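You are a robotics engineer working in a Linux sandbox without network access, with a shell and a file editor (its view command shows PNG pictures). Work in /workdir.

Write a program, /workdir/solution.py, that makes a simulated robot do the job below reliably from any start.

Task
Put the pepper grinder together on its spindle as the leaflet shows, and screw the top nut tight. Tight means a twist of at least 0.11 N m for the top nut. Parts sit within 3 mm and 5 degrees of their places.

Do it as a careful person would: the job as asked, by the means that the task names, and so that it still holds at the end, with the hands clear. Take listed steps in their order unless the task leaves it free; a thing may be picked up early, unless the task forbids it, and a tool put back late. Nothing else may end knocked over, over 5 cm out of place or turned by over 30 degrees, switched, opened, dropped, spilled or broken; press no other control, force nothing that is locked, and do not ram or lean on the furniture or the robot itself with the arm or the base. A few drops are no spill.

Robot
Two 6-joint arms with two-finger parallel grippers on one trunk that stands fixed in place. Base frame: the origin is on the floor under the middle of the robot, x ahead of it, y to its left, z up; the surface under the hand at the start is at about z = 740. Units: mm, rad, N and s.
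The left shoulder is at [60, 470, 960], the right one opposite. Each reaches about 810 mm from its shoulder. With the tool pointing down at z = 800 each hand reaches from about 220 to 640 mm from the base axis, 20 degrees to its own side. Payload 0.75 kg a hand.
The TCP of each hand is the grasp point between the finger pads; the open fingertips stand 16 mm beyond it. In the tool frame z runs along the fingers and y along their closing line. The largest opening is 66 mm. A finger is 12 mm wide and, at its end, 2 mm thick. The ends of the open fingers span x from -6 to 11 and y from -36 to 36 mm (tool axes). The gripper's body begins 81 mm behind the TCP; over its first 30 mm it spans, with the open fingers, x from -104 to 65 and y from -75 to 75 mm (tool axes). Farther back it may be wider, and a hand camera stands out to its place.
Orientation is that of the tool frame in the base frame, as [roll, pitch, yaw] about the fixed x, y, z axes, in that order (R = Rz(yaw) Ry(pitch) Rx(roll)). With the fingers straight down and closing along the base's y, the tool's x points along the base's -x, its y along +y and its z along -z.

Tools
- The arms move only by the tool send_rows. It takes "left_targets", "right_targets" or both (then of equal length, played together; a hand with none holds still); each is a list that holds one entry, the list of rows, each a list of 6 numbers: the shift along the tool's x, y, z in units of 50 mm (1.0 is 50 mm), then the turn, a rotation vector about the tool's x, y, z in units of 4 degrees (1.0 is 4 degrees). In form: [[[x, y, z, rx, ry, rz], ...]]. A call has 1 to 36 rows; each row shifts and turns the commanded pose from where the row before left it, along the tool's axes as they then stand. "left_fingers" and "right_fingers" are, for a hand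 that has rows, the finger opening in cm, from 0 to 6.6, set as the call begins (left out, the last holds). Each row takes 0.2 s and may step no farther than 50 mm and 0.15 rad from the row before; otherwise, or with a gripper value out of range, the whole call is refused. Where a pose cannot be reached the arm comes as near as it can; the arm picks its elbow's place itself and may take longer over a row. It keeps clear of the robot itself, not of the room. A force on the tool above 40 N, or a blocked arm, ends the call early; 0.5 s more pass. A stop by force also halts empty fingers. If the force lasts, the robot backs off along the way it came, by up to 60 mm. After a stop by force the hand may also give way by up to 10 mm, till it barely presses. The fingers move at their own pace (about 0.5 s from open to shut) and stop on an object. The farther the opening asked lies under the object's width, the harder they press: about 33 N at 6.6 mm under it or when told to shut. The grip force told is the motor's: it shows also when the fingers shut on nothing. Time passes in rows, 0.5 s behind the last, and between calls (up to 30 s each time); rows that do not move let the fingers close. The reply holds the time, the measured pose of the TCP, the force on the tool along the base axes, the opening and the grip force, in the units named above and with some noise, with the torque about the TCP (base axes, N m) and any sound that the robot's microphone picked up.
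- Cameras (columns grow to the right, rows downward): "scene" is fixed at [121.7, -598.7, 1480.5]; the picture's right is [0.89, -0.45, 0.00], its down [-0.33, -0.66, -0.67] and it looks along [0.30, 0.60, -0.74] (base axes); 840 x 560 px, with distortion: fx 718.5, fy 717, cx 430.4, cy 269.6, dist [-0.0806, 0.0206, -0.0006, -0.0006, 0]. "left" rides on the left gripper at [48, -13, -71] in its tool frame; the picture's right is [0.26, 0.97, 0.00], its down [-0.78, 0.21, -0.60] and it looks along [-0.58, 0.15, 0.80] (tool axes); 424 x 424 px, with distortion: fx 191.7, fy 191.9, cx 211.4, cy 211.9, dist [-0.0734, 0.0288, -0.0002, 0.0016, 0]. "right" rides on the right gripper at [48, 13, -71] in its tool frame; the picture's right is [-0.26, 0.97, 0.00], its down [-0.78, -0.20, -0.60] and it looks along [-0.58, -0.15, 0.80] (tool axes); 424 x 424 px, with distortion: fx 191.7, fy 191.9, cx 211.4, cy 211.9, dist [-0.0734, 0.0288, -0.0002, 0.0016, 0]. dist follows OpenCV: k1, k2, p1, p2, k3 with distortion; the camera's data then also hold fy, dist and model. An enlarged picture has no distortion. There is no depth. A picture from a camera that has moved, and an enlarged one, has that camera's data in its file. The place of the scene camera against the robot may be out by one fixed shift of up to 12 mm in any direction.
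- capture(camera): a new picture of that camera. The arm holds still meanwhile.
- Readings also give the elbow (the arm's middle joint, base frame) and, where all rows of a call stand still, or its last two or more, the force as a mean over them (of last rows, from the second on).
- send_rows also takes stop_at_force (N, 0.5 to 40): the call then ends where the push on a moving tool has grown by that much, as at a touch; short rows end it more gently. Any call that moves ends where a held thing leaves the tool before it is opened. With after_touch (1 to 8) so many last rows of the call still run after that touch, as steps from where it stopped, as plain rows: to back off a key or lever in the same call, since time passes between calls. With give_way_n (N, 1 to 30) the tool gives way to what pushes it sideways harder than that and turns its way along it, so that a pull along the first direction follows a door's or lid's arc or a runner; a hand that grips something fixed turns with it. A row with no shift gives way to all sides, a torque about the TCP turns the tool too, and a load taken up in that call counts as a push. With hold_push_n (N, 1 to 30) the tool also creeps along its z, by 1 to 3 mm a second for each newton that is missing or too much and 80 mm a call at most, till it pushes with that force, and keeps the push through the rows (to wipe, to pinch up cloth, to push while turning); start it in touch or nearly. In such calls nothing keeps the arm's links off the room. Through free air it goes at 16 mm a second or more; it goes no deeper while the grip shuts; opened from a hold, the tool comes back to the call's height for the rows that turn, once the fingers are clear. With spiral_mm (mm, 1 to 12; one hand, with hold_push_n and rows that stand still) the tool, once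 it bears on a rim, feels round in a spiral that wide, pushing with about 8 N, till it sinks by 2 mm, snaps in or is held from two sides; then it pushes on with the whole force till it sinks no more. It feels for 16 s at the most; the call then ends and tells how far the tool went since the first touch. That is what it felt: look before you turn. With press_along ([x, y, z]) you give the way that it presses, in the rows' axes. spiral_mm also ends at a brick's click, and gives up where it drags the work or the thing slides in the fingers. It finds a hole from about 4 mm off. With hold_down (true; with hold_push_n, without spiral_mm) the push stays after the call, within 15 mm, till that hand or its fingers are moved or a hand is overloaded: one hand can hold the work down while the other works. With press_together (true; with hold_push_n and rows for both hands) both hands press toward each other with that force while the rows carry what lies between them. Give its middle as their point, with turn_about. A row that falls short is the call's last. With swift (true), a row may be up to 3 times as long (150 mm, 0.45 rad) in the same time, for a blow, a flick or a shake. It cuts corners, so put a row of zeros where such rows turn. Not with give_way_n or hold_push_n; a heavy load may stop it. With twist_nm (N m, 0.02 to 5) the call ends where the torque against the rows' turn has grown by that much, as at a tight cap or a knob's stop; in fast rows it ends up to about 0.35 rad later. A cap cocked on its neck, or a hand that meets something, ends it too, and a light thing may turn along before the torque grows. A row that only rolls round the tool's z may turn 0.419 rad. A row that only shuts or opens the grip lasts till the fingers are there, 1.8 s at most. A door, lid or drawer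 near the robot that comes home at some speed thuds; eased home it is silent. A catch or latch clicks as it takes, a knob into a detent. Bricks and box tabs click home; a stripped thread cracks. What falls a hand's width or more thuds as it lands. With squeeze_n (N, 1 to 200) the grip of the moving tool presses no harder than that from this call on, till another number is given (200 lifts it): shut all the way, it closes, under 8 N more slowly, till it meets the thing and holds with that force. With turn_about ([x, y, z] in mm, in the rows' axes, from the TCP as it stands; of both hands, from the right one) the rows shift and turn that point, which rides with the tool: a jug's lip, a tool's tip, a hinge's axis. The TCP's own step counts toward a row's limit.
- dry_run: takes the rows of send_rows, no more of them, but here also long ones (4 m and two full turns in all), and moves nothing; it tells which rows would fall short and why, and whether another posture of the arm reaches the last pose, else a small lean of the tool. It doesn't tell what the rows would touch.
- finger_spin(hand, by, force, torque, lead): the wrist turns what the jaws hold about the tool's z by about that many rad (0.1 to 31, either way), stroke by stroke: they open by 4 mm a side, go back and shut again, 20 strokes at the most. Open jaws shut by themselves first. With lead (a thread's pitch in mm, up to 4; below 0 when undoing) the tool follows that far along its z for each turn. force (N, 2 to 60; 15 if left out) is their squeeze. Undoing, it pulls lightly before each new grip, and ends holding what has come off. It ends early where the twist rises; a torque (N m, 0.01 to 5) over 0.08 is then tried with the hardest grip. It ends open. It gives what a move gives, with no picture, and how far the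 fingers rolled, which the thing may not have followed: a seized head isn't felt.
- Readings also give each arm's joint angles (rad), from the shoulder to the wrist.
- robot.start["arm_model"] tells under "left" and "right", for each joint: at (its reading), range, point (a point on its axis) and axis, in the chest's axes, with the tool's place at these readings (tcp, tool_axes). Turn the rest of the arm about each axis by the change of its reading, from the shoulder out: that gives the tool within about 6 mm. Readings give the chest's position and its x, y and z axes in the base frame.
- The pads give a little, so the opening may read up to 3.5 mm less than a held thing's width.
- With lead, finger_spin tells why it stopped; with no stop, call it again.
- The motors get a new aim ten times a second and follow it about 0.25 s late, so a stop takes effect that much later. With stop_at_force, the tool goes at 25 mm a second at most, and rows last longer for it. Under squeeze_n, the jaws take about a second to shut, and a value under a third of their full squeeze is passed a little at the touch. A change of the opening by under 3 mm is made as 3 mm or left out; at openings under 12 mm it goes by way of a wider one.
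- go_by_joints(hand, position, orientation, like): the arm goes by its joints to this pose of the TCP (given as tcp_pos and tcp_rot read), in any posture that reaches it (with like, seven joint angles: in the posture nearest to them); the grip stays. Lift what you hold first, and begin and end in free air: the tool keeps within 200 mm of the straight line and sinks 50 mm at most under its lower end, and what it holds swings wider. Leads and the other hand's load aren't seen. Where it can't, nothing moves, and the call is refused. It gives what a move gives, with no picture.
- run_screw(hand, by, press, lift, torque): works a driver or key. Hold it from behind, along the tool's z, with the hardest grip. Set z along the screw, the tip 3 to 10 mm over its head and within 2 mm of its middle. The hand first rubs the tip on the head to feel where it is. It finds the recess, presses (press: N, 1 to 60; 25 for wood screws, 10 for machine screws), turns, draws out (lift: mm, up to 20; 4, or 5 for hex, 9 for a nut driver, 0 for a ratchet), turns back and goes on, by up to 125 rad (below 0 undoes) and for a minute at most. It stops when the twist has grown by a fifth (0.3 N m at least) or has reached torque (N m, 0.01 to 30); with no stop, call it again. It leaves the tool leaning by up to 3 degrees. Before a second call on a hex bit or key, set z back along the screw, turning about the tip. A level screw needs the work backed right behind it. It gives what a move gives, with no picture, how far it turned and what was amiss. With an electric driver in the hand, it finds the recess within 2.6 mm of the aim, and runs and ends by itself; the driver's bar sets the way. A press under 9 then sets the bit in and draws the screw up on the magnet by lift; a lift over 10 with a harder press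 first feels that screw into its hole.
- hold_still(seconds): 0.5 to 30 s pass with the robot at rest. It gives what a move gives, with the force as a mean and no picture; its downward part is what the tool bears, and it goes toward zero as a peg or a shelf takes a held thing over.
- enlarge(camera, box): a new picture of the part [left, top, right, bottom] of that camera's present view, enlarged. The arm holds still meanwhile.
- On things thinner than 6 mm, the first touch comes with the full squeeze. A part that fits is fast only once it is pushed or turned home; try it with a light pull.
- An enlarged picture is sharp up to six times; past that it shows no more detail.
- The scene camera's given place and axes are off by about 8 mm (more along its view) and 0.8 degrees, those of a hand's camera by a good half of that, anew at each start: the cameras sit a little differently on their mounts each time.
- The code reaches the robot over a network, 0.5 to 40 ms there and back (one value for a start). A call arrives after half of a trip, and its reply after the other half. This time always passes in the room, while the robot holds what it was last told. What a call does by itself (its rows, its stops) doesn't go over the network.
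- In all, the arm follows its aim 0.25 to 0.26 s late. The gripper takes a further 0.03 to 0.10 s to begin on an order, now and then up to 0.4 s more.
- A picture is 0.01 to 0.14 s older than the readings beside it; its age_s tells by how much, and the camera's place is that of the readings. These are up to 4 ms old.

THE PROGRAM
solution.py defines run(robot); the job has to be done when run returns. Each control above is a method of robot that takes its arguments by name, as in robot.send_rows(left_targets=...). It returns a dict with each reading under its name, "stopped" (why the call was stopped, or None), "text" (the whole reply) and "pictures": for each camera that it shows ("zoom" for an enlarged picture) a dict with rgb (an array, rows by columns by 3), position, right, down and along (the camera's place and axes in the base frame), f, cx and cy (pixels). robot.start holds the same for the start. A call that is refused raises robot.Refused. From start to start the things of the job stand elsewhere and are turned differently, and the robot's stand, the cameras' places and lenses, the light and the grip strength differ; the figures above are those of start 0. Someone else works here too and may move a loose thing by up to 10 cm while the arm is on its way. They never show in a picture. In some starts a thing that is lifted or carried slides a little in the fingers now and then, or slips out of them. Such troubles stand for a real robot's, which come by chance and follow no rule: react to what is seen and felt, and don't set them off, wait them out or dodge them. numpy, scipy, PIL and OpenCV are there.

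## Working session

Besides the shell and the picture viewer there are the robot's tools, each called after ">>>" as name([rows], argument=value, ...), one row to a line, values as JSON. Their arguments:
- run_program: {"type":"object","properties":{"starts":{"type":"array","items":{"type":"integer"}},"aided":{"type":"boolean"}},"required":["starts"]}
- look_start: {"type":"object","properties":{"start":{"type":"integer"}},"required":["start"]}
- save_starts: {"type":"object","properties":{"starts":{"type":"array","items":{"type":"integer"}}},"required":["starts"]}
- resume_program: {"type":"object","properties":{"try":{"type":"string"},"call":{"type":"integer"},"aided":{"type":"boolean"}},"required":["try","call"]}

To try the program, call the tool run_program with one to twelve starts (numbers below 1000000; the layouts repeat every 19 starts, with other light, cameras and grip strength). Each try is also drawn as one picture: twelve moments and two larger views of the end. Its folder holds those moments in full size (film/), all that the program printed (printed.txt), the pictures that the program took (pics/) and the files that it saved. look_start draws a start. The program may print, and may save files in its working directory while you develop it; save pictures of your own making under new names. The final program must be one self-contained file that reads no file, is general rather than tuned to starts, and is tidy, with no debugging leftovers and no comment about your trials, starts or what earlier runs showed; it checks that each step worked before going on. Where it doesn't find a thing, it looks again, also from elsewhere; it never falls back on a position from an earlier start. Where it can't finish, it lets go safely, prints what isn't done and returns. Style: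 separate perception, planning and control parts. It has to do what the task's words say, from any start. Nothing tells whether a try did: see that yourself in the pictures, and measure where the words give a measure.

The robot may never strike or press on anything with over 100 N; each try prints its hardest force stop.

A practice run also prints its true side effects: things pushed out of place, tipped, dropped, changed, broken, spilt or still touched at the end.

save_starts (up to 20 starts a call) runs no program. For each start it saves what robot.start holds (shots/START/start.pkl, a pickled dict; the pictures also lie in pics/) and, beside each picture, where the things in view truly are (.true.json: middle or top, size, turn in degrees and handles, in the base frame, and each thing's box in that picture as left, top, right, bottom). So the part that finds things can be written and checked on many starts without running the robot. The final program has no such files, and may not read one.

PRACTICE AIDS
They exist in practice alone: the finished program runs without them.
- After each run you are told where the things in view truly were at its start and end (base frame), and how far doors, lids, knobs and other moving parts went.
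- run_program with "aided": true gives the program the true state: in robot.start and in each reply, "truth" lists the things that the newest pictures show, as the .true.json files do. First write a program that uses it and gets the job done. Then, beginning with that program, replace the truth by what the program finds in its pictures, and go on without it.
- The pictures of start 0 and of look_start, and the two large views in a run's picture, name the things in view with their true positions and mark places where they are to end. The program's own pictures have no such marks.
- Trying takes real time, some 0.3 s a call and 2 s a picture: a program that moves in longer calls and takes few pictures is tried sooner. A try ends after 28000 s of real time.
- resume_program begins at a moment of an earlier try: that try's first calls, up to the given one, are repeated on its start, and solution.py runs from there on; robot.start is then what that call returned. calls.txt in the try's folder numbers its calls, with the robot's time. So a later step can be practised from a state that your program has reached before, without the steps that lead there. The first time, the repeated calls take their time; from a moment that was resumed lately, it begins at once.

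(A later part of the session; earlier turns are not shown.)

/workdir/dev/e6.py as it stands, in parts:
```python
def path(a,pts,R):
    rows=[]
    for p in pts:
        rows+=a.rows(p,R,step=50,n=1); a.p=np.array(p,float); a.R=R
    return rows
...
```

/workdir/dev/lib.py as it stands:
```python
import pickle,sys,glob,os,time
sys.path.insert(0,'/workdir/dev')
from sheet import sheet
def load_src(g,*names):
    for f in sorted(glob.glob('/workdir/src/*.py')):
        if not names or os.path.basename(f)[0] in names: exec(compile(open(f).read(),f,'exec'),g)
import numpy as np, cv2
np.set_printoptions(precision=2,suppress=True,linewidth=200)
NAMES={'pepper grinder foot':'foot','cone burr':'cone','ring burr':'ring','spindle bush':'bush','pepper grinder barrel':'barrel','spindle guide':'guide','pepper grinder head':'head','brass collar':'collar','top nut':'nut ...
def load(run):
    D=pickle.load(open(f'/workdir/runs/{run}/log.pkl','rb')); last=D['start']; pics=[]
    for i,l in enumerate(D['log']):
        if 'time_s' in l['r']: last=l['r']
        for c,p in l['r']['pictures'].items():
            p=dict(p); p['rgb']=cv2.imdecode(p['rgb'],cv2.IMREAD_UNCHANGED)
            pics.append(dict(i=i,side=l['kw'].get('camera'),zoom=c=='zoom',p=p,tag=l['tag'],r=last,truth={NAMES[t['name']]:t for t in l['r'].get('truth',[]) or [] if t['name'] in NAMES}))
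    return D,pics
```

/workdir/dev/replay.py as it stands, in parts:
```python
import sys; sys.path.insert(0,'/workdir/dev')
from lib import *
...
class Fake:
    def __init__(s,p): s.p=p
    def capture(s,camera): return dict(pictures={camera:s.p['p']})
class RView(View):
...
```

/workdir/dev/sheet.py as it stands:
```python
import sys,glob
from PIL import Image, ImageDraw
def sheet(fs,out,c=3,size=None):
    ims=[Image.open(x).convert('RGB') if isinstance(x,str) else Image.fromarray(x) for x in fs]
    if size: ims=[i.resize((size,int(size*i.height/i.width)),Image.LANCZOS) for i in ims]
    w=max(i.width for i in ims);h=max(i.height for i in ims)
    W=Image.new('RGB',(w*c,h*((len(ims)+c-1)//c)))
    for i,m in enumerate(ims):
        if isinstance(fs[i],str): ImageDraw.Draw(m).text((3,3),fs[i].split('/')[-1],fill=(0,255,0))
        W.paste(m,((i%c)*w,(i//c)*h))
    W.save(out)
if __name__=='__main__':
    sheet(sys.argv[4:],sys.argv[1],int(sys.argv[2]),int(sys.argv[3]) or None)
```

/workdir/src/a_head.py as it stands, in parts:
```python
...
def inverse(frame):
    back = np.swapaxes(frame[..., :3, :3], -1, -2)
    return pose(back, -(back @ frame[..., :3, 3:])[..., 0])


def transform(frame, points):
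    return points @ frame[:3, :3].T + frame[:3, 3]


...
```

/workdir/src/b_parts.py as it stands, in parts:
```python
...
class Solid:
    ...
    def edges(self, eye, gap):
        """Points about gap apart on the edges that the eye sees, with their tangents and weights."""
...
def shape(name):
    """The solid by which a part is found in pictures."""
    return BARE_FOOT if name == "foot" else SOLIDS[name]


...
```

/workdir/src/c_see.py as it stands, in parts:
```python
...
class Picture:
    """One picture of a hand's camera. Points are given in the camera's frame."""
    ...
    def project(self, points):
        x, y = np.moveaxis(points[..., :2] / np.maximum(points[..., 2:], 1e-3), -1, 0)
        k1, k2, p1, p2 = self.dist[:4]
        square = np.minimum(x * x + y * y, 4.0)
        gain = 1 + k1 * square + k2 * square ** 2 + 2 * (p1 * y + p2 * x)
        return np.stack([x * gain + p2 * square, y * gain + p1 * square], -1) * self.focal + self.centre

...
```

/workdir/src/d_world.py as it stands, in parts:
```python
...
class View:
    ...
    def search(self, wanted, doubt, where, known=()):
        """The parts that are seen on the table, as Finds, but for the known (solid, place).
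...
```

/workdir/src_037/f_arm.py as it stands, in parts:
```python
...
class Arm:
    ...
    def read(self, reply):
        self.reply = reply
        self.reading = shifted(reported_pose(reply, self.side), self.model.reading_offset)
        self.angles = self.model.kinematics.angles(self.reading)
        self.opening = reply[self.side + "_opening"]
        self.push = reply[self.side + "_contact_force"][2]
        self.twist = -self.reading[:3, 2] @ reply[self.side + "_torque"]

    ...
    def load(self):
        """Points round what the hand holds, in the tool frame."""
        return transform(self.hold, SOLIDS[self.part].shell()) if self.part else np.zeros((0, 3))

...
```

```bash
cd /workdir; grep -E "survey|PRINT|STOPPED|SHORT|CAND|FOUND|RIGHTING|SETDOWN|PICKED|SEAT|CPU|heard|ENTER|Trace" runs/038_start16/out.txt | cut -c1-250 | head -60; grep -B14 -A12 "held thing left" runs/038_start16/out.txt | cut -c1-200
```

```text
1       l survey rows 2 [ 300.72  274.22 1044.3 ] miss [ 0.72 -1.   -0.7 ] [ 0.1  0.2 -0. ] F [ 8. -7.  5.] op 65.9
2       l survey rows 6 [ 280.72  447.92 1049.8 ] miss [ 0.72 -2.08 -0.2 ] [-0.4 -0.2  0.1] F [ 7. -1.  4.] op 65.9
3       r survey rows 3 [ 301.86  -39.13 1039.58] miss [ 1.86  1.9  -5.42] [-0.1 -0.1  0.1] F [10. 18.  4.] op 65.9
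4       r survey rows 12 [ 281.66 -450.13 1049.18] miss [ 1.66 -0.13 -0.82] [ 0.9 -0.1  0.1] F [8. 2. 4.] op 65.9
5       l survey rows 6 [ 336.32  332.72 1028.  ] miss [-3.68  2.72 -2.  ] [-0.1  0.7  0. ] F [-7.  4. -3.] op 65.9
13       l survey rows 17 [ 418.12  300.62 1033.3 ] miss [-1.88  0.62 -1.7 ] [-0.3  0.2  0.3] F [-11.   4.  -5.] op 65.9
19       l survey rows 12 [ 420.02  201.02 1034.1 ] miss [ 0.02  1.02 -0.9 ] [0.  0.1 0.3] F [-11.   9.  -5.] op 65.9
27       l survey rows 20 [ 390.62    1.72 1029.8 ] miss [ 0.62  1.72 -0.2 ] [ 0.5 -0.1 -0.2] F [-8. 13. -4.] op 65.9
36       l survey rows 9 [ 382.02   97.42 1022.3 ] miss [ 2.02 -2.58 -7.7 ] [ 0.8  0.5 -0.2] F [  8. -13.   0.] op 65.9
45       l survey rows 8 [ 319.22   89.82 1029.3 ] miss [-0.78 -0.18 -0.7 ] [ 0.4 -0.1 -0.5] F [-8. 12. -6.] op 65.9
56       l survey rows 13 [ 339.42   79.82 1029.3 ] miss [-0.58 -0.18 -0.7 ] [ 0.4  0.1 -0.6] F [-0. -0.  1.] op 65.9
64       l survey rows 21 [330.82 148.92 966.5 ] miss [ 0.82 -1.08 -3.5 ] [ 0.5  0.5 -0.1] F [  5. -11.  -0.] op 65.9
71       l survey rows 2 [ 330.92  149.82 1030.5 ] miss [ 0.92 -0.18 -9.5 ] [ 1.   0.6 -0.2] F [ 1. -0. -6.] op 65.9
72       l survey rows 10 [ 279.82  449.62 1048.1 ] miss [-0.18 -0.38 -1.9 ] [-0.4 -0.1 -0. ] F [-1. -1. -4.] op 65.9
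73       r survey rows 6 [ 336.06 -333.73 1028.08] miss [-3.94 -3.73 -1.92] [ 0.7  0.5 -0.1] F [-6. -4. -3.] op 65.9
78       r survey rows 17 [ 417.96 -302.63 1034.98] miss [-2.04 -2.63 -0.02] [ 0.8  0.1 -0.2] F [-11.  -3.  -6.] op 65.9
86       r survey rows 12 [ 418.46 -202.03 1035.98] miss [-1.54 -2.03  0.98] [ 0.6 -0.  -0.4] F [-11.  -8.  -6.] op 65.9
93       r survey rows 20 [ 389.06   -2.93 1032.68] miss [-0.94 -2.93  2.68] [0.  0.  0.1] F [-4. -6. -0.] op 65.9
100       r survey rows 9 [ 382.16  -98.63 1024.88] miss [ 2.16  1.37 -5.12] [-0.3  0.4 -0. ] F [10. 13.  1.] op 65.9
105       r survey rows 8 [ 317.96  -91.63 1031.88] miss [-2.04 -1.63  1.88] [ 0.2 -0.5  0.1] F [ -8. -12.  -6.] op 65.9
113       r survey rows 13 [ 338.66  -81.33 1032.18] miss [-1.34 -1.33  2.18] [ 0.3 -0.1  0.1] F [-7. -9. -4.] op 65.9
121       r survey rows 21 [ 329.56 -150.13  968.08] miss [-0.44 -0.13 -1.92] [-0.3  0.2 -0.1] F [ 4.  9. -0.] op 65.9
129       r survey rows 2 [ 327.46 -154.83 1032.48] miss [-2.54 -4.83 -7.52] [-0.6  0.3 -0.1] F [ 1.  0. -6.] op 65.9
130       r survey rows 10 [ 281.36 -450.63 1047.88] miss [ 1.36 -0.63 -2.12] [ 1.  -0.4  0. ] F [7. 0. 2.] op 65.9
130 survey {'ring': array([477.,  62.]), 'collar': array([419., -99.]), 'cone': array([382., -57.]), 'bush': array([408.,  78.]), 'guide': array([ 363., -174.]), 'barrel': array([394., 186.]), 'foot': array([300., 273.]), 'head': array([289., -13.]),
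139 PICKED foot left tilt 0 yaw -40 grip at [ 2.04 -0.06  0.23] axis [ 0.02 -0.   -1.  ] ([298.0, 275.0, 851.0], 1)
139 SETDOWN foot left tilt -1 yaw -60 at [293.  93. 865.] lean 0
162 PICKED cone right tilt 30 yaw 130 grip at [ 2.16  0.22 13.87] axis [-0.5  -0.   -0.87] ([378.0, -65.0, 774.0], 2)
180   ENTER cone True
185 SEAT cone 0.77 [ 0.76 -0.93  0.12] ([293.0, 91.0, 768.0], 0) ([293.0, 91.0, 823.0], 0)
194    STOPPED send_rows stopped in row 6 (left hand): the held thing left the tool; the commanded pose is now the measured one
195 PRINT Setback: the ring burr slipped out of the fingers
199   CAND ring 0.67 [479.  65. 748.] lean 0 head -0; ([479.0, 59.0, 748.0], 0)
199 FOUND ring [  0.    -0.     1.   478.69  64.64 740.  ] ([479.0, 59.0, 748.0], 0)
213 PICKED ring left tilt 20 yaw 10 grip at [ 2.19  0.03 11.44] axis [-0.34 -0.   -0.94] ([476.0, 61.0, 769.0], 1)
232   ENTER ring True
242 SEAT ring 0.83 [-1.22 -0.15 -0.08] ([293.0, 92.0, 767.0], 0) ([293.0, 91.0, 823.0], 0)
257 PICKED bush right tilt 30 yaw 60 grip at [1.17 0.2  8.79] axis [-0.5  -0.   -0.87] ([407.0, 69.0, 775.0], 1)
278   ENTER bush True
289 SEAT bush 0.73 [ 0.06 -0.64  0.23] ([292.0, 91.0, 789.0], 0) ([293.0, 91.0, 823.0], 0)
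299 PICKED barrel left tilt 20 yaw -0 grip at [ 1.63 -0.09  3.61] axis [-0.35  0.   -0.94] ([390.0, 187.0, 812.0], 2)
322   ENTER barrel True
346 SEAT barrel 0.75 [0.74 0.82 0.05] ([293.0, 91.0, 801.0], 0) ([293.0, 91.0, 823.0], 0)
359 PICKED guide right tilt 20 yaw 100 grip at [ 2.82  0.16 13.37] axis [-0.34  0.   -0.94] ([357.0, -182.0, 777.0], 1)
383   ENTER guide True
391 SEAT guide 0.77 [ 0.42 -0.47 -0.59] ([293.0, 91.0, 849.0], 0) ([293.0, 91.0, 823.0], 0)
402 PICKED head right tilt 20 yaw 100 grip at [1.31 0.25 9.43] axis [-0.33  0.01 -0.94] ([284.0, -21.0, 780.0], 2)
403    STOPPED send_rows stopped in row 9 (right hand): the held thing left the tool; the commanded pose is now the measured one
403     heard: thud, thud
403 PRINT Setback: the right hand was stopped on its way
403 PRINT Setback: the head slipped out of the fingers
406   CAND head ([-592.0, -395.0, 24.0], 132)
407 SEAT head 0.24 [-1.39 -2.17  0.13] ([-592.0, -395.0, 24.0], 132) ([293.0, 91.0, 823.0], 0)
409 SEAT head 0.31 [-2.01 -2.43  0.58] ([-592.0, -395.0, 24.0], 132) ([293.0, 91.0, 823.0], 0)
412   CAND head ([-592.0, -395.0, 24.0], 132)
413 SEAT head 0.33 [ 0.02  0.99 -1.78] ([-592.0, -395.0, 24.0], 132) ([293.0, 91.0, 823.0], 0)
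414 SEAT head 0.25 [ 0.31 -1.7   0.13] ([-592.0, -395.0, 24.0], 132) ([293.0, 91.0, 823.0], 0)
417   CAND head ([-592.0, -395.0, 24.0], 132)
418 SEAT head 0.42 [ 0.42  1.09 -0.96] ([-592.0, -395.0, 24.0], 132) ([293.0, 91.0, 823.0], 0)
419 SEAT head 0.42 [ 1.91  1.13 -2.97] ([-592.0, -395.0, 24.0], 132) ([293.0, 91.0, 823.0], 0)
181   LOWER cone False 126.1
182       r let_go rows 2 [292.63  94.3  914.46] miss [ 0.76  3.57 10.25] [ 1.3 -0.4  0.2] F [-1. -1. -0.] op 42.2
183       r let_go rows 4 [290.1   89.28 934.69] miss [ -1.77  -1.46 -22.31] [-1.7  1.1  0.4] F [ 1.  2. -7.] op 42.2
185     locate locate_threaded cone 0.76 [292.39  94.87 768.07] d [ 0.71 -0.89  0.07] tilt 0.2
185     locate locate_threaded cone 0.77 [292.39  94.86 768.12] d [ 0.   -0.02  0.04] tilt 0.1
185 SEAT cone 0.77 [ 0.76 -0.93  0.12] ([293.0, 91.0, 768.0], 0) ([293.0, 91.0, 823.0], 0)
185 SNAP ring
186       r go rows 20 [ 278.14 -450.76 1046.56] miss [-1.86 -0.76 -3.44] [ 0.9  0.4 -0. ] F [-2.  0. -6.] op 42.2
187       l go rows 15 [470.46  65.23 802.35] miss [-2.23  1.85 -0.91] [ 0.3  0.3 -0. ] F [-8.  9.  4.] op 56.3
189     locate look_at ring 0.76 [477.72  60.53 747.47] d [ 0.55 -1.22 -0.53] tilt 0.3
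190       l take rows 3 [474.24  61.33 769.46] miss [ 0.93 -0.86  0.72] [ 0.3 -0.1 -0.1] F [-7.  8.  5.] op 56.3
191       l settle rows 5 [475.12  59.7  763.42] miss [ 1.82 -2.49  2.67] [-0.4 -0.2  0. ] F [-1.  2.  4.] op 56.3
192       l settle rows 5 [473.26  62.32 759.97] miss [-0.05  0.13 -0.78] [-0.3  0.   0.1] F [-1.  2.  3.] op 56.3
193       l take rows 2 [473.56  62.42 759.88] miss [ 0.25  0.23 -0.87] [-0.2 -0.  -0.2] F [-3.  5.  3.] op 35.8
194    STOPPED send_rows stopped in row 6 (left hand): the held thing left the tool; the commanded pose is now the measured one
194       l pick rows 6 [472.7   64.63 785.19] miss [ -0.6    2.44 -15.55] [0.4 0.6 0.4] F [ 6. -6. -0.] op 0.0
195 PRINT Setback: the ring burr slipped out of the fingers
195 SNAP ring
196       l find rows 11 [471.75  67.03 943.13] miss [ -0.95   2.4  -16.87] [ 1.4  1.1 -0.3] F [ 1. -2. -7.] op 0.0
197       l go rows 8 [426.15 102.2  952.08] miss [-0.82 -0.83 -7.92] [ 0.7  0.5 -0.3] F [ 13. -14.   1.] op 65.9
199   CAND ring 0.67 [479.  65. 748.] lean 0 head -0; ([479.0, 59.0, 748.0], 0)
199 FOUND ring [  0.    -0.     1.   478.69  64.64 740.  ] ([479.0, 59.0, 748.0], 0)
200       l go rows 11 [473.5  63.6 806.6] miss [-2.66 -0.59  2.7 ] [-0.2 -0.  -0.4] F [-12.  15.   2.] op 57.0
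202     locate look_at ring 0.76 [479.    63.67 747.46] d [ 0.31 -0.96 -0.54] tilt 0.3
203       l take rows 4 [475.8   63.   768.69] miss [-0.75 -0.26 -0.68] [0.5 0.2 0.1] F [-11.  13.   5.] op 57.0
204       l settle rows 5 [479.09  60.9  766.21] miss [ 2.55 -2.37  4.84] [-0.4 -0.3 -0. ] F [ 2. -2.  4.] op 57.0
205       l settle rows 5 [477.81  63.23 761.74] miss [ 1.27 -0.03  0.36] [-0.1 -0.2 -0.1] F [ 2. -2.  4.] op 57.0
--
391     locate locate_threaded guide 0.77 [291.96  94.94 848.91] d [ 0.   -0.02  0.03] tilt 0.2
391 SEAT guide 0.77 [ 0.42 -0.47 -0.59] ([293.0, 91.0, 849.0], 0) ([293.0, 91.0, 823.0], 0)
391 SNAP head
392       r go rows 7 [288.58 -14.13 814.33] miss [-0.96  0.07 -2.75] [-0.3  0.5 -0.1] F [ 6. 10. -2.] op 65.9
394     locate look_at head 0.73 [288.88 -12.22 755.92] d [-0.4   0.47 -0.08] tilt 0.2
395       r take rows 4 [291.73 -11.44 780.02] miss [2.6  2.31 9.02] [ 0.5 -0.3  0. ] F [-1. -1.  4.] op 65.9
396       r settle rows 5 [288.88 -13.72 764.71] miss [-0.25  0.03  1.71] [ 0.5 -0.2  0. ] F [2. 2. 4.] op 65.9
397       r settle rows 5 [287.57 -16.76 760.63] miss [-1.56 -3.01 -2.37] [-0.6  0.1 -0. ] F [-1. -5.  6.] op 65.9
398       r settle rows 5 [288.53 -14.56 762.37] miss [-0.6  -0.81 -0.63] [-0.3 -0.1 -0.1] F [-2. -2.  4.] op 65.9
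399       r take rows 2 [287.96 -13.8  762.66] miss [-1.18 -0.05 -0.34] [0.1 0.1 0.2] F [-3. -5.  5.] op 50.9
400       r pick rows 6 [285.76 -18.44 786.3 ] miss [ -3.38  -4.69 -16.7 ] [-1.5  0.8  0. ] F [ 1.  2. -8.] op 50.9
402     locate measure_hold head 0.70 [285.18 -16.67 779.68] d [-0.35  0.53  0.43] tilt 1.0
402     hold [1.31 0.25 9.43] [-19.13   0.31]
402 PICKED head right tilt 20 yaw 100 grip at [1.31 0.25 9.43] axis [-0.33  0.01 -0.94] ([284.0, -21.0, 780.0], 2)
403    STOPPED send_rows stopped in row 9 (right hand): the held thing left the tool; the commanded pose is now the measured one
403     heard: thud, thud
403       r go rows 14 [281.04  35.03 947.43] miss [  8.18 -81.15  -4.03] [ 0.5  0.2 18.4] F [ 8. 14.  1.] op 0.0
403 PRINT Setback: the right hand was stopped on its way
403 SNAP head
403 PRINT Setback: the head slipped out of the fingers
403 SNAP head
404       r find rows 3 [280.02  33.32 952.18] miss [-1.01 -1.71 -7.82] [-0.6  0.4  0.2] F [ 0.  1. -8.] op 0.0
405       r go rows 8 [252.87 -16.21 958.9 ] miss [ 1.83  0.72 -1.1 ] [-0.  -0.2 -0. ] F [ 6. 14. -2.] op 65.9
406   CAND head ([-592.0, -395.0, 24.0], 132)
407     locate locate_threaded head 0.25 [290.48  92.94 873.28] d [-1.1  -2.43  0.28] tilt 0.0
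407     locate locate_threaded head 0.24 [290.4   93.1  873.13] d [-0.08  0.16 -0.15] tilt 0.8
407     locate locate_threaded head 0.26 [291.4   95.03 870.76] d [ 0.92  1.62 -0.87] tilt 1.5
```

View /workdir/runs/038_start16/film.png

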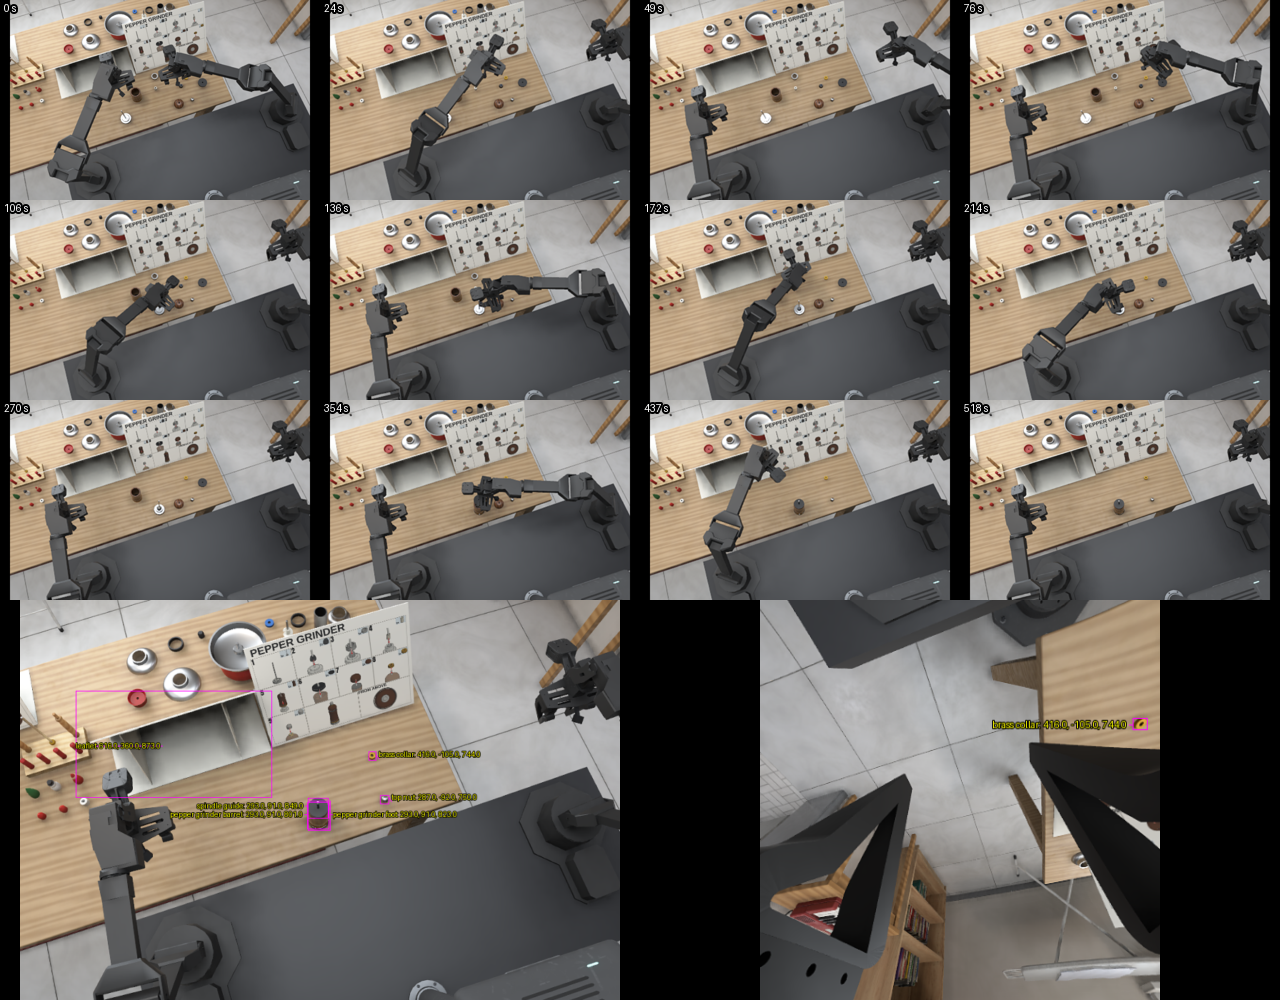

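```bash
cd /workdir; cat > dev/t_drops.py <<'E'
import sys,glob,pickle,numpy as np,re
np.set_printoptions(precision=0,suppress=True,linewidth=200)
N={'pepper grinder foot':'foot','cone burr':'cone','ring burr':'ring','spindle bush':'bush','pepper grinder barrel':'barrel','spindle guide':'guide','pepper grinder head':'head','brass collar':'collar','top nut':'nut'}
for f in sorted(glob.glob('/workdir/runs/0[2-9]*/out.txt')):
    s=open(f).read().split('\n')
    for i,l in enumerate(s):
        if 'slipped out' in l or 'slid down' in l:
            prev=[x for x in s[max(0,i-12):i] if 'STOPPED' in x or ' rows ' in x]
            nxt=[x for x in s[i:i+80] if 'CAND' in x or 'FOUND' in x]
            st=[x for x in prev if 'STOPPED' in x]
            print(f.split('/')[-2],l[:60],'|',st and re.search(r'row \d+',st[-1]).group(0),'|',re.sub(r'\s+',' ',[x for x in prev if ' rows ' in x][-1].split('miss')[0]),'|',nxt and nxt[0][nxt[0].rfind('(['):])
E
python3 dev/t_drops.py; ls runs | wc -l; ls runs | tr '\n' ' '
```

```text
024_start0 526 PRINT top nut: it slipped out of the fingers | row 6 | 526 r go rows 11 [289.5 -64.07 882.09]  | []
028_start0 432 PRINT Setback: the brass collar slipped out of the finge | row 1 | 432 l go rows 12 [525.31 25.47 784.85]  | ([531.0, 29.0, 744.0], 0)
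028_start14 152 PRINT Setback: the cone burr slipped out of the fingers | row 6 | 151 l pick rows 6 [466.3 368.22 789.27]  | ([469.0, 369.0, 749.0], 0)
028_start2 279 PRINT Setback: the barrel slipped out of the fingers | row 6 | 279 l go rows 23 [ 455.07 408.95 1005.22]  | []
030_start13 148 PRINT Setback: the foot slipped out of the fingers | row 19 | 148 r go rows 19 [371.28 -47.55 922.12]  | ([365.0, -46.0, 823.0], 0)
030_start2 197 PRINT Setback: the ring burr slipped out of the fingers | row 9 | 197 r go rows 17 [419.62 -15.94 869.84]  | ([453.0, -75.0, 758.0], 90)
030_start2 334 PRINT Setback: the barrel slipped out of the fingers | row 5 | 334 l go rows 23 [454.61 410.28 988.28]  | ([436.0, 479.0, 766.0], 90)
030_start8 185 PRINT Setback: the cone burr slipped out of the fingers | row 6 | 184 l pick rows 6 [576.88 196.76 783.04]  | ([581.0, 187.0, 749.0], 0)
035_start8 366 PRINT the barrel has slid down in the fingers | [] | 363 l pick rows 6 [481.94 99.98 847.46]  | []
036_start8 363 PRINT Setback: the barrel has slid down in the fingers | [] | 359 l pick rows 6 [482.68 101.98 844.8 ]  | ([486.0, 84.0, 787.0], 0)
036_start8 364 PRINT Setback: the barrel slipped out of the fingers | row 5 | 364 l go rows 13 [473.87 75.93 862.85]  | ([486.0, 84.0, 787.0], 0)
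037_start8 420 PRINT Setback: the barrel slipped out of the fingers | row 23 | 419 r pick rows 24 [ 372.57 -116.34 1000.73]  | ([384.0, -121.0, 821.0], 6)
037_start8 562 PRINT Setback: the barrel has slid down in the fingers | [] | 559 r pick rows 24 [ 370.05 -107.26 1028.02]  | []
038_start15 177 PRINT Setback: the cone burr slipped out of the fingers | row 4 | 177 l go rows 24 [ 284.93 403.52 1008.5 ]  | ([24.0, 181.0, 56.0], 104)
038_start16 195 PRINT Setback: the ring burr slipped out of the fingers | row 6 | 194 l pick rows 6 [472.7 64.63 785.19]  | ([479.0, 59.0, 748.0], 0)
038_start16 403 PRINT Setback: the head slipped out of the fingers | row 9 | 403 r go rows 14 [281.04 35.03 947.43]  | ([-592.0, -395.0, 24.0], 132)
038_start17 460 PRINT Setback: the top nut slipped out of the fingers | row 7 | 460 r go rows 11 [354.67 -95.23 905.68]  | ([466.0, -160.0, 750.0], 0)
038_start18 296 PRINT Setback: the barrel has slid down in the fingers | [] | 292 l pick rows 6 [464.9 143.22 848.46]  | []
111
002_start13 003_start0 004_start18 005_start0 005_start15 005_start3 005_start6 006_start3 007_start3 008_start3 009_start3 009_start6 010_start0 010_start1 010_start2 010_start3 010_start4 010_start5 010_start6 010_start7 010_start8 010_start9 011_start10 011_start11 011_start12 011_start14 011_start16 011_start17 012_start11 012_start3 013_start0 013_start11 013_start3 013_start5 014_start11 015_start11 016_start11 017_start11 018_start11 019_start0 019_start1 019_start11 019_start2 019_start3 019_start4 020_start0 020_start1 020_start11 020_start3 020_start4 021_start0 021_start1 021_start11 021_start3 022_start1 023_start3 024_start0 024_start1 024_start11 024_start4 025_start10 025_start12 025_start13 025_start14 025_start15 025_start2 025_start3 025_start5 025_start6 025_start7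 025_start8 025_start9 026_start14 027_start0 027_start14 027_start2 027_start3 027_start5 027_start9 028_start0 028_start14 028_start2 028_start3 028_start5 028_start9 029_start10 029_start12 029_start13 029_start15 029_start6 029_start8 030_start10 030_start12 030_start13 030_start2 030_start6 030_start8 031_start12 031_start8 032_start8 033_start8 034_start8 035_start8 036_start8 037_start8 038_start15 038_start16 038_start17 038_start18 038_start19 038_start20 
```

```bash
cd /workdir; cat > dev/t_edge.py <<'E'
import sys,glob; sys.path.insert(0,'/workdir/dev')
from replay import *
import json
ims=[]
for k in range(19):
    S=pickle.load(open(f'/workdir/shots/{k}/start.pkl','rb')); p=Picture(S['pictures']['scene'])
    xs=np.arange(800,100,-3.0); ys=np.arange(750,-750,-3.0)
    P=np.stack(np.broadcast_arrays(xs[:,None],ys[None],740.),-1)
    px=p.project(transform(inverse(p.reported),P.reshape(-1,3))).reshape(P.shape[:2]+(2,))
    im=cv2.remap(p.rgb.astype(np.uint8),np.float32(px),None,cv2.INTER_LINEAR)
    for x in (200,300,400,500,600): im[int((800-x)/3),::4]=(255,0,0)
    for y in (-400,-200,0,200,400): im[::4,int((750-y)/3)]=(0,0,255)
    cv2.putText(im,str(k),(5,20),0,.7,(255,255,0),2); ims.append(im)
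ims.append(0*im)
sheet=np.vstack([np.hstack(ims[i:i+4]) for i in range(0,20,4)])
cv2.imwrite('/workdir/view/edges.png',sheet[...,::-1])
E
python3 dev/t_edge.py
```

```text
(no output)
```

View /workdir/view/edges.png

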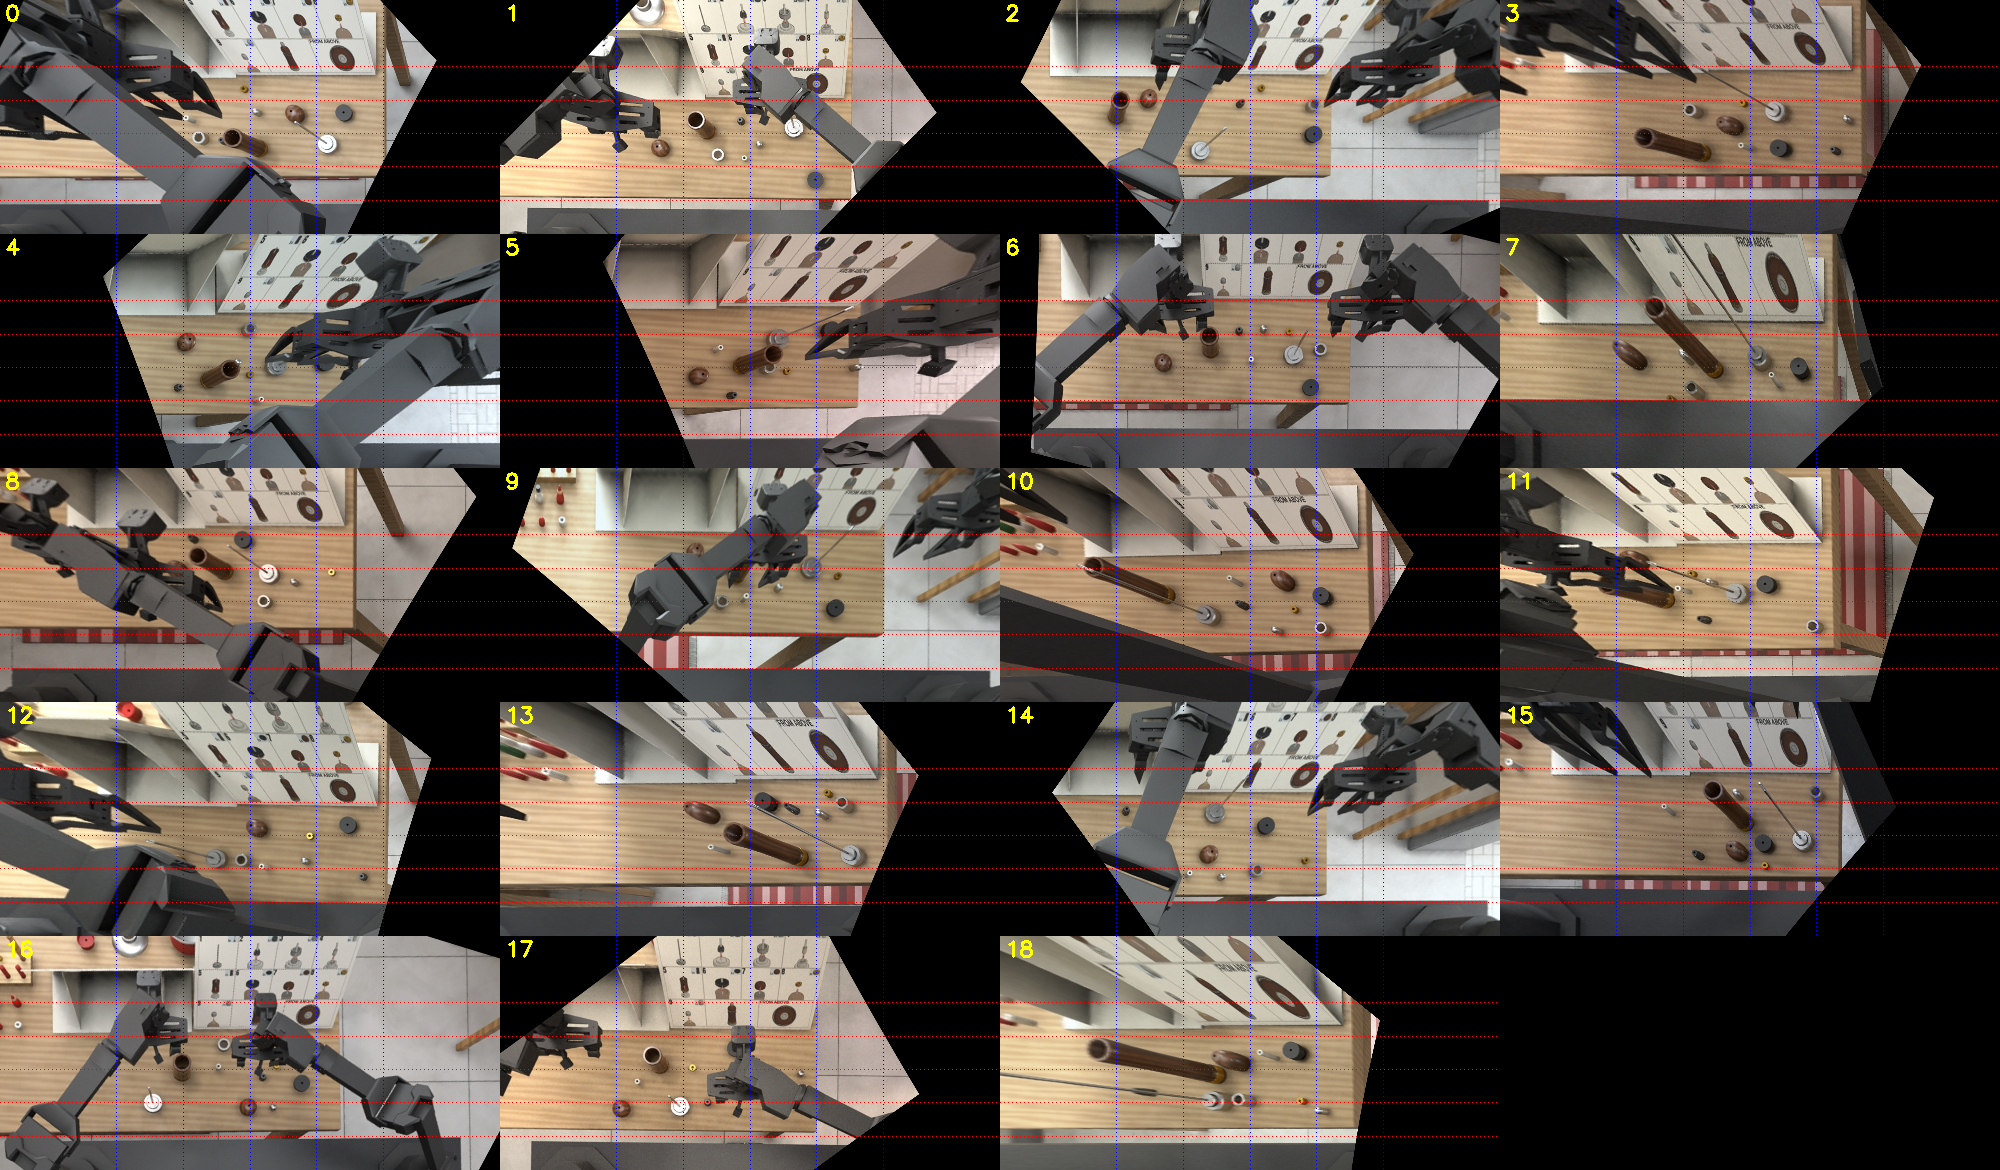

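```bash
cd /workdir; cat dev/t_plan.py dev/lib.py dev/snapload.py; grep -n "given_mount\|reading_offset" src/*.py dev/dbg.py dev/snapload.py dev/replay.py dev/t_plan.py
```

```text
exec(open('/workdir/dev/replay.py').read())
L=pickle.load(open('/workdir/dev/layouts.pkl','rb')); start=pickle.load(open('/workdir/shots/0/start.pkl','rb'))
def desc(g):
    t=g.tool; return '%s%d/%d(%.1f)'%(g.side[0],round(np.degrees(np.arccos(min(1,-t[2,2])))),round(np.degrees(np.arctan2(-t[0,1],t[1,1]))),g.cost)
for s in map(int,sys.argv[1:]):
    T,wall=L[s]; t0=time.time(); W=World(start); W.places={n:standing(p) for n,p in T.items()}; W.wall=wall-4
    c=np.vstack([transform(p,so.shell()) for so,p in W.bodies()])[:,:2]; W.area=np.array([c.min(0),c.max(0)]); P=Planner(W)
    out=[f'{s}: wall {wall:.0f} foot {T["foot"]}']; mv=P.work_spot()
    if mv: out.append(f'->{mv[0][:2,3].round()} {desc(mv[1])}'); W.places['foot']=mv[0]
    out.append('T[%s %s]'%tuple(map(desc,P.tightening(W.places['foot']))))
    for n in list(PARTS)[1:]:
        if n not in W.places: continue
        g=P.next_grasp(n,W.places[n])
        if np.isinf(g.cost):
            try: sp,g=P.relay(n); out.append(f'RELAY {T[n]} {desc(g)}'); g=P.next_grasp(n,sp)
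            except Failure as e: out.append(f'FAIL {n} {T[n]}'); del W.places[n]; continue
        out.append(n[:2]+':'+desc(g)); del W.places[n]; W.stack.append(n)
    print(*out,'%.0fs'%(time.time()-t0))
import pickle,sys,glob,os,time
sys.path.insert(0,'/workdir/dev')
from sheet import sheet
def load_src(g,*names):
    for f in sorted(glob.glob('/workdir/src/*.py')):
        if not names or os.path.basename(f)[0] in names: exec(compile(open(f).read(),f,'exec'),g)
import numpy as np, cv2
np.set_printoptions(precision=2,suppress=True,linewidth=200)
NAMES={'pepper grinder foot':'foot','cone burr':'cone','ring burr':'ring','spindle bush':'bush','pepper grinder barrel':'barrel','spindle guide':'guide','pepper grinder head':'head','brass collar':'collar','top nut':'nut'}
def load(run):
    D=pickle.load(open(f'/workdir/runs/{run}/log.pkl','rb')); last=D['start']; pics=[]
    for i,l in enumerate(D['log']):
        if 'time_s' in l['r']: last=l['r']
        for c,p in l['r']['pictures'].items():
            p=dict(p); p['rgb']=cv2.imdecode(p['rgb'],cv2.IMREAD_UNCHANGED)
            pics.append(dict(i=i,side=l['kw'].get('camera'),zoom=c=='zoom',p=p,tag=l['tag'],r=last,truth={NAMES[t['name']]:t for t in l['r'].get('truth',[]) or [] if t['name'] in NAMES}))
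    return D,pics
exec(open('/workdir/dev/replay.py').read())
class R0:
    Refused=Exception
def restore(run,call):
    D=pickle.load(open('/workdir/runs/%s/log.pkl'%run,'rb')); S=pickle.load(open('/workdir/runs/%s/snap_%d.pkl'%(run,call),'rb'))
    r=R0(); r.start=D['start']; j=Job(r); c=j.world.calibration
    for s,m in c.models.items(): m.errors,m.seen_tcp=S['models'][s]
    c.marks,c.sightings=S['cal'][0],[Sighting(*x) for x in S['cal'][1]]
    vars(j.world).update(S['world']); vars(j).update(S['job']); j.working=j.arms.get(S['working'])
    for s,a in j.arms.items(): vars(a).update(S['arms'][s])
    return j
def desc(t): return 'tilt %.0f yaw %.0f at %s' % (np.degrees(np.arctan2(t[2, 0], -t[2, 2])) * -1, np.degrees(np.arctan2(-t[0, 1], t[1, 1])), t[:3, 3].round())
src/d_world.py:24:        self.given_mount = pose((inverse(reading) @ camera)[:3, :3], [48.05, -12.7 * SIDES[side], -70.9])
src/d_world.py:25:        self.reading_offset = (camera @ inverse(self.given_mount) - reading)[:3, 3]
src/d_world.py:31:        return pose(turn(self.errors[9:]) @ self.given_mount[:3, :3], self.given_mount[:3, 3] + self.errors[6:9])
src/d_world.py:49:        self.angles = model.kinematics.angles(self.wide.reported @ inverse(model.given_mount))
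src/e_plan.py:177:        commands = shifted(model.kinematics.tool(model.motor_angles(tools)), -model.reading_offset)
src/f_arm.py:23:        self.reading = shifted(reported_pose(reply, self.side), self.model.reading_offset)
```

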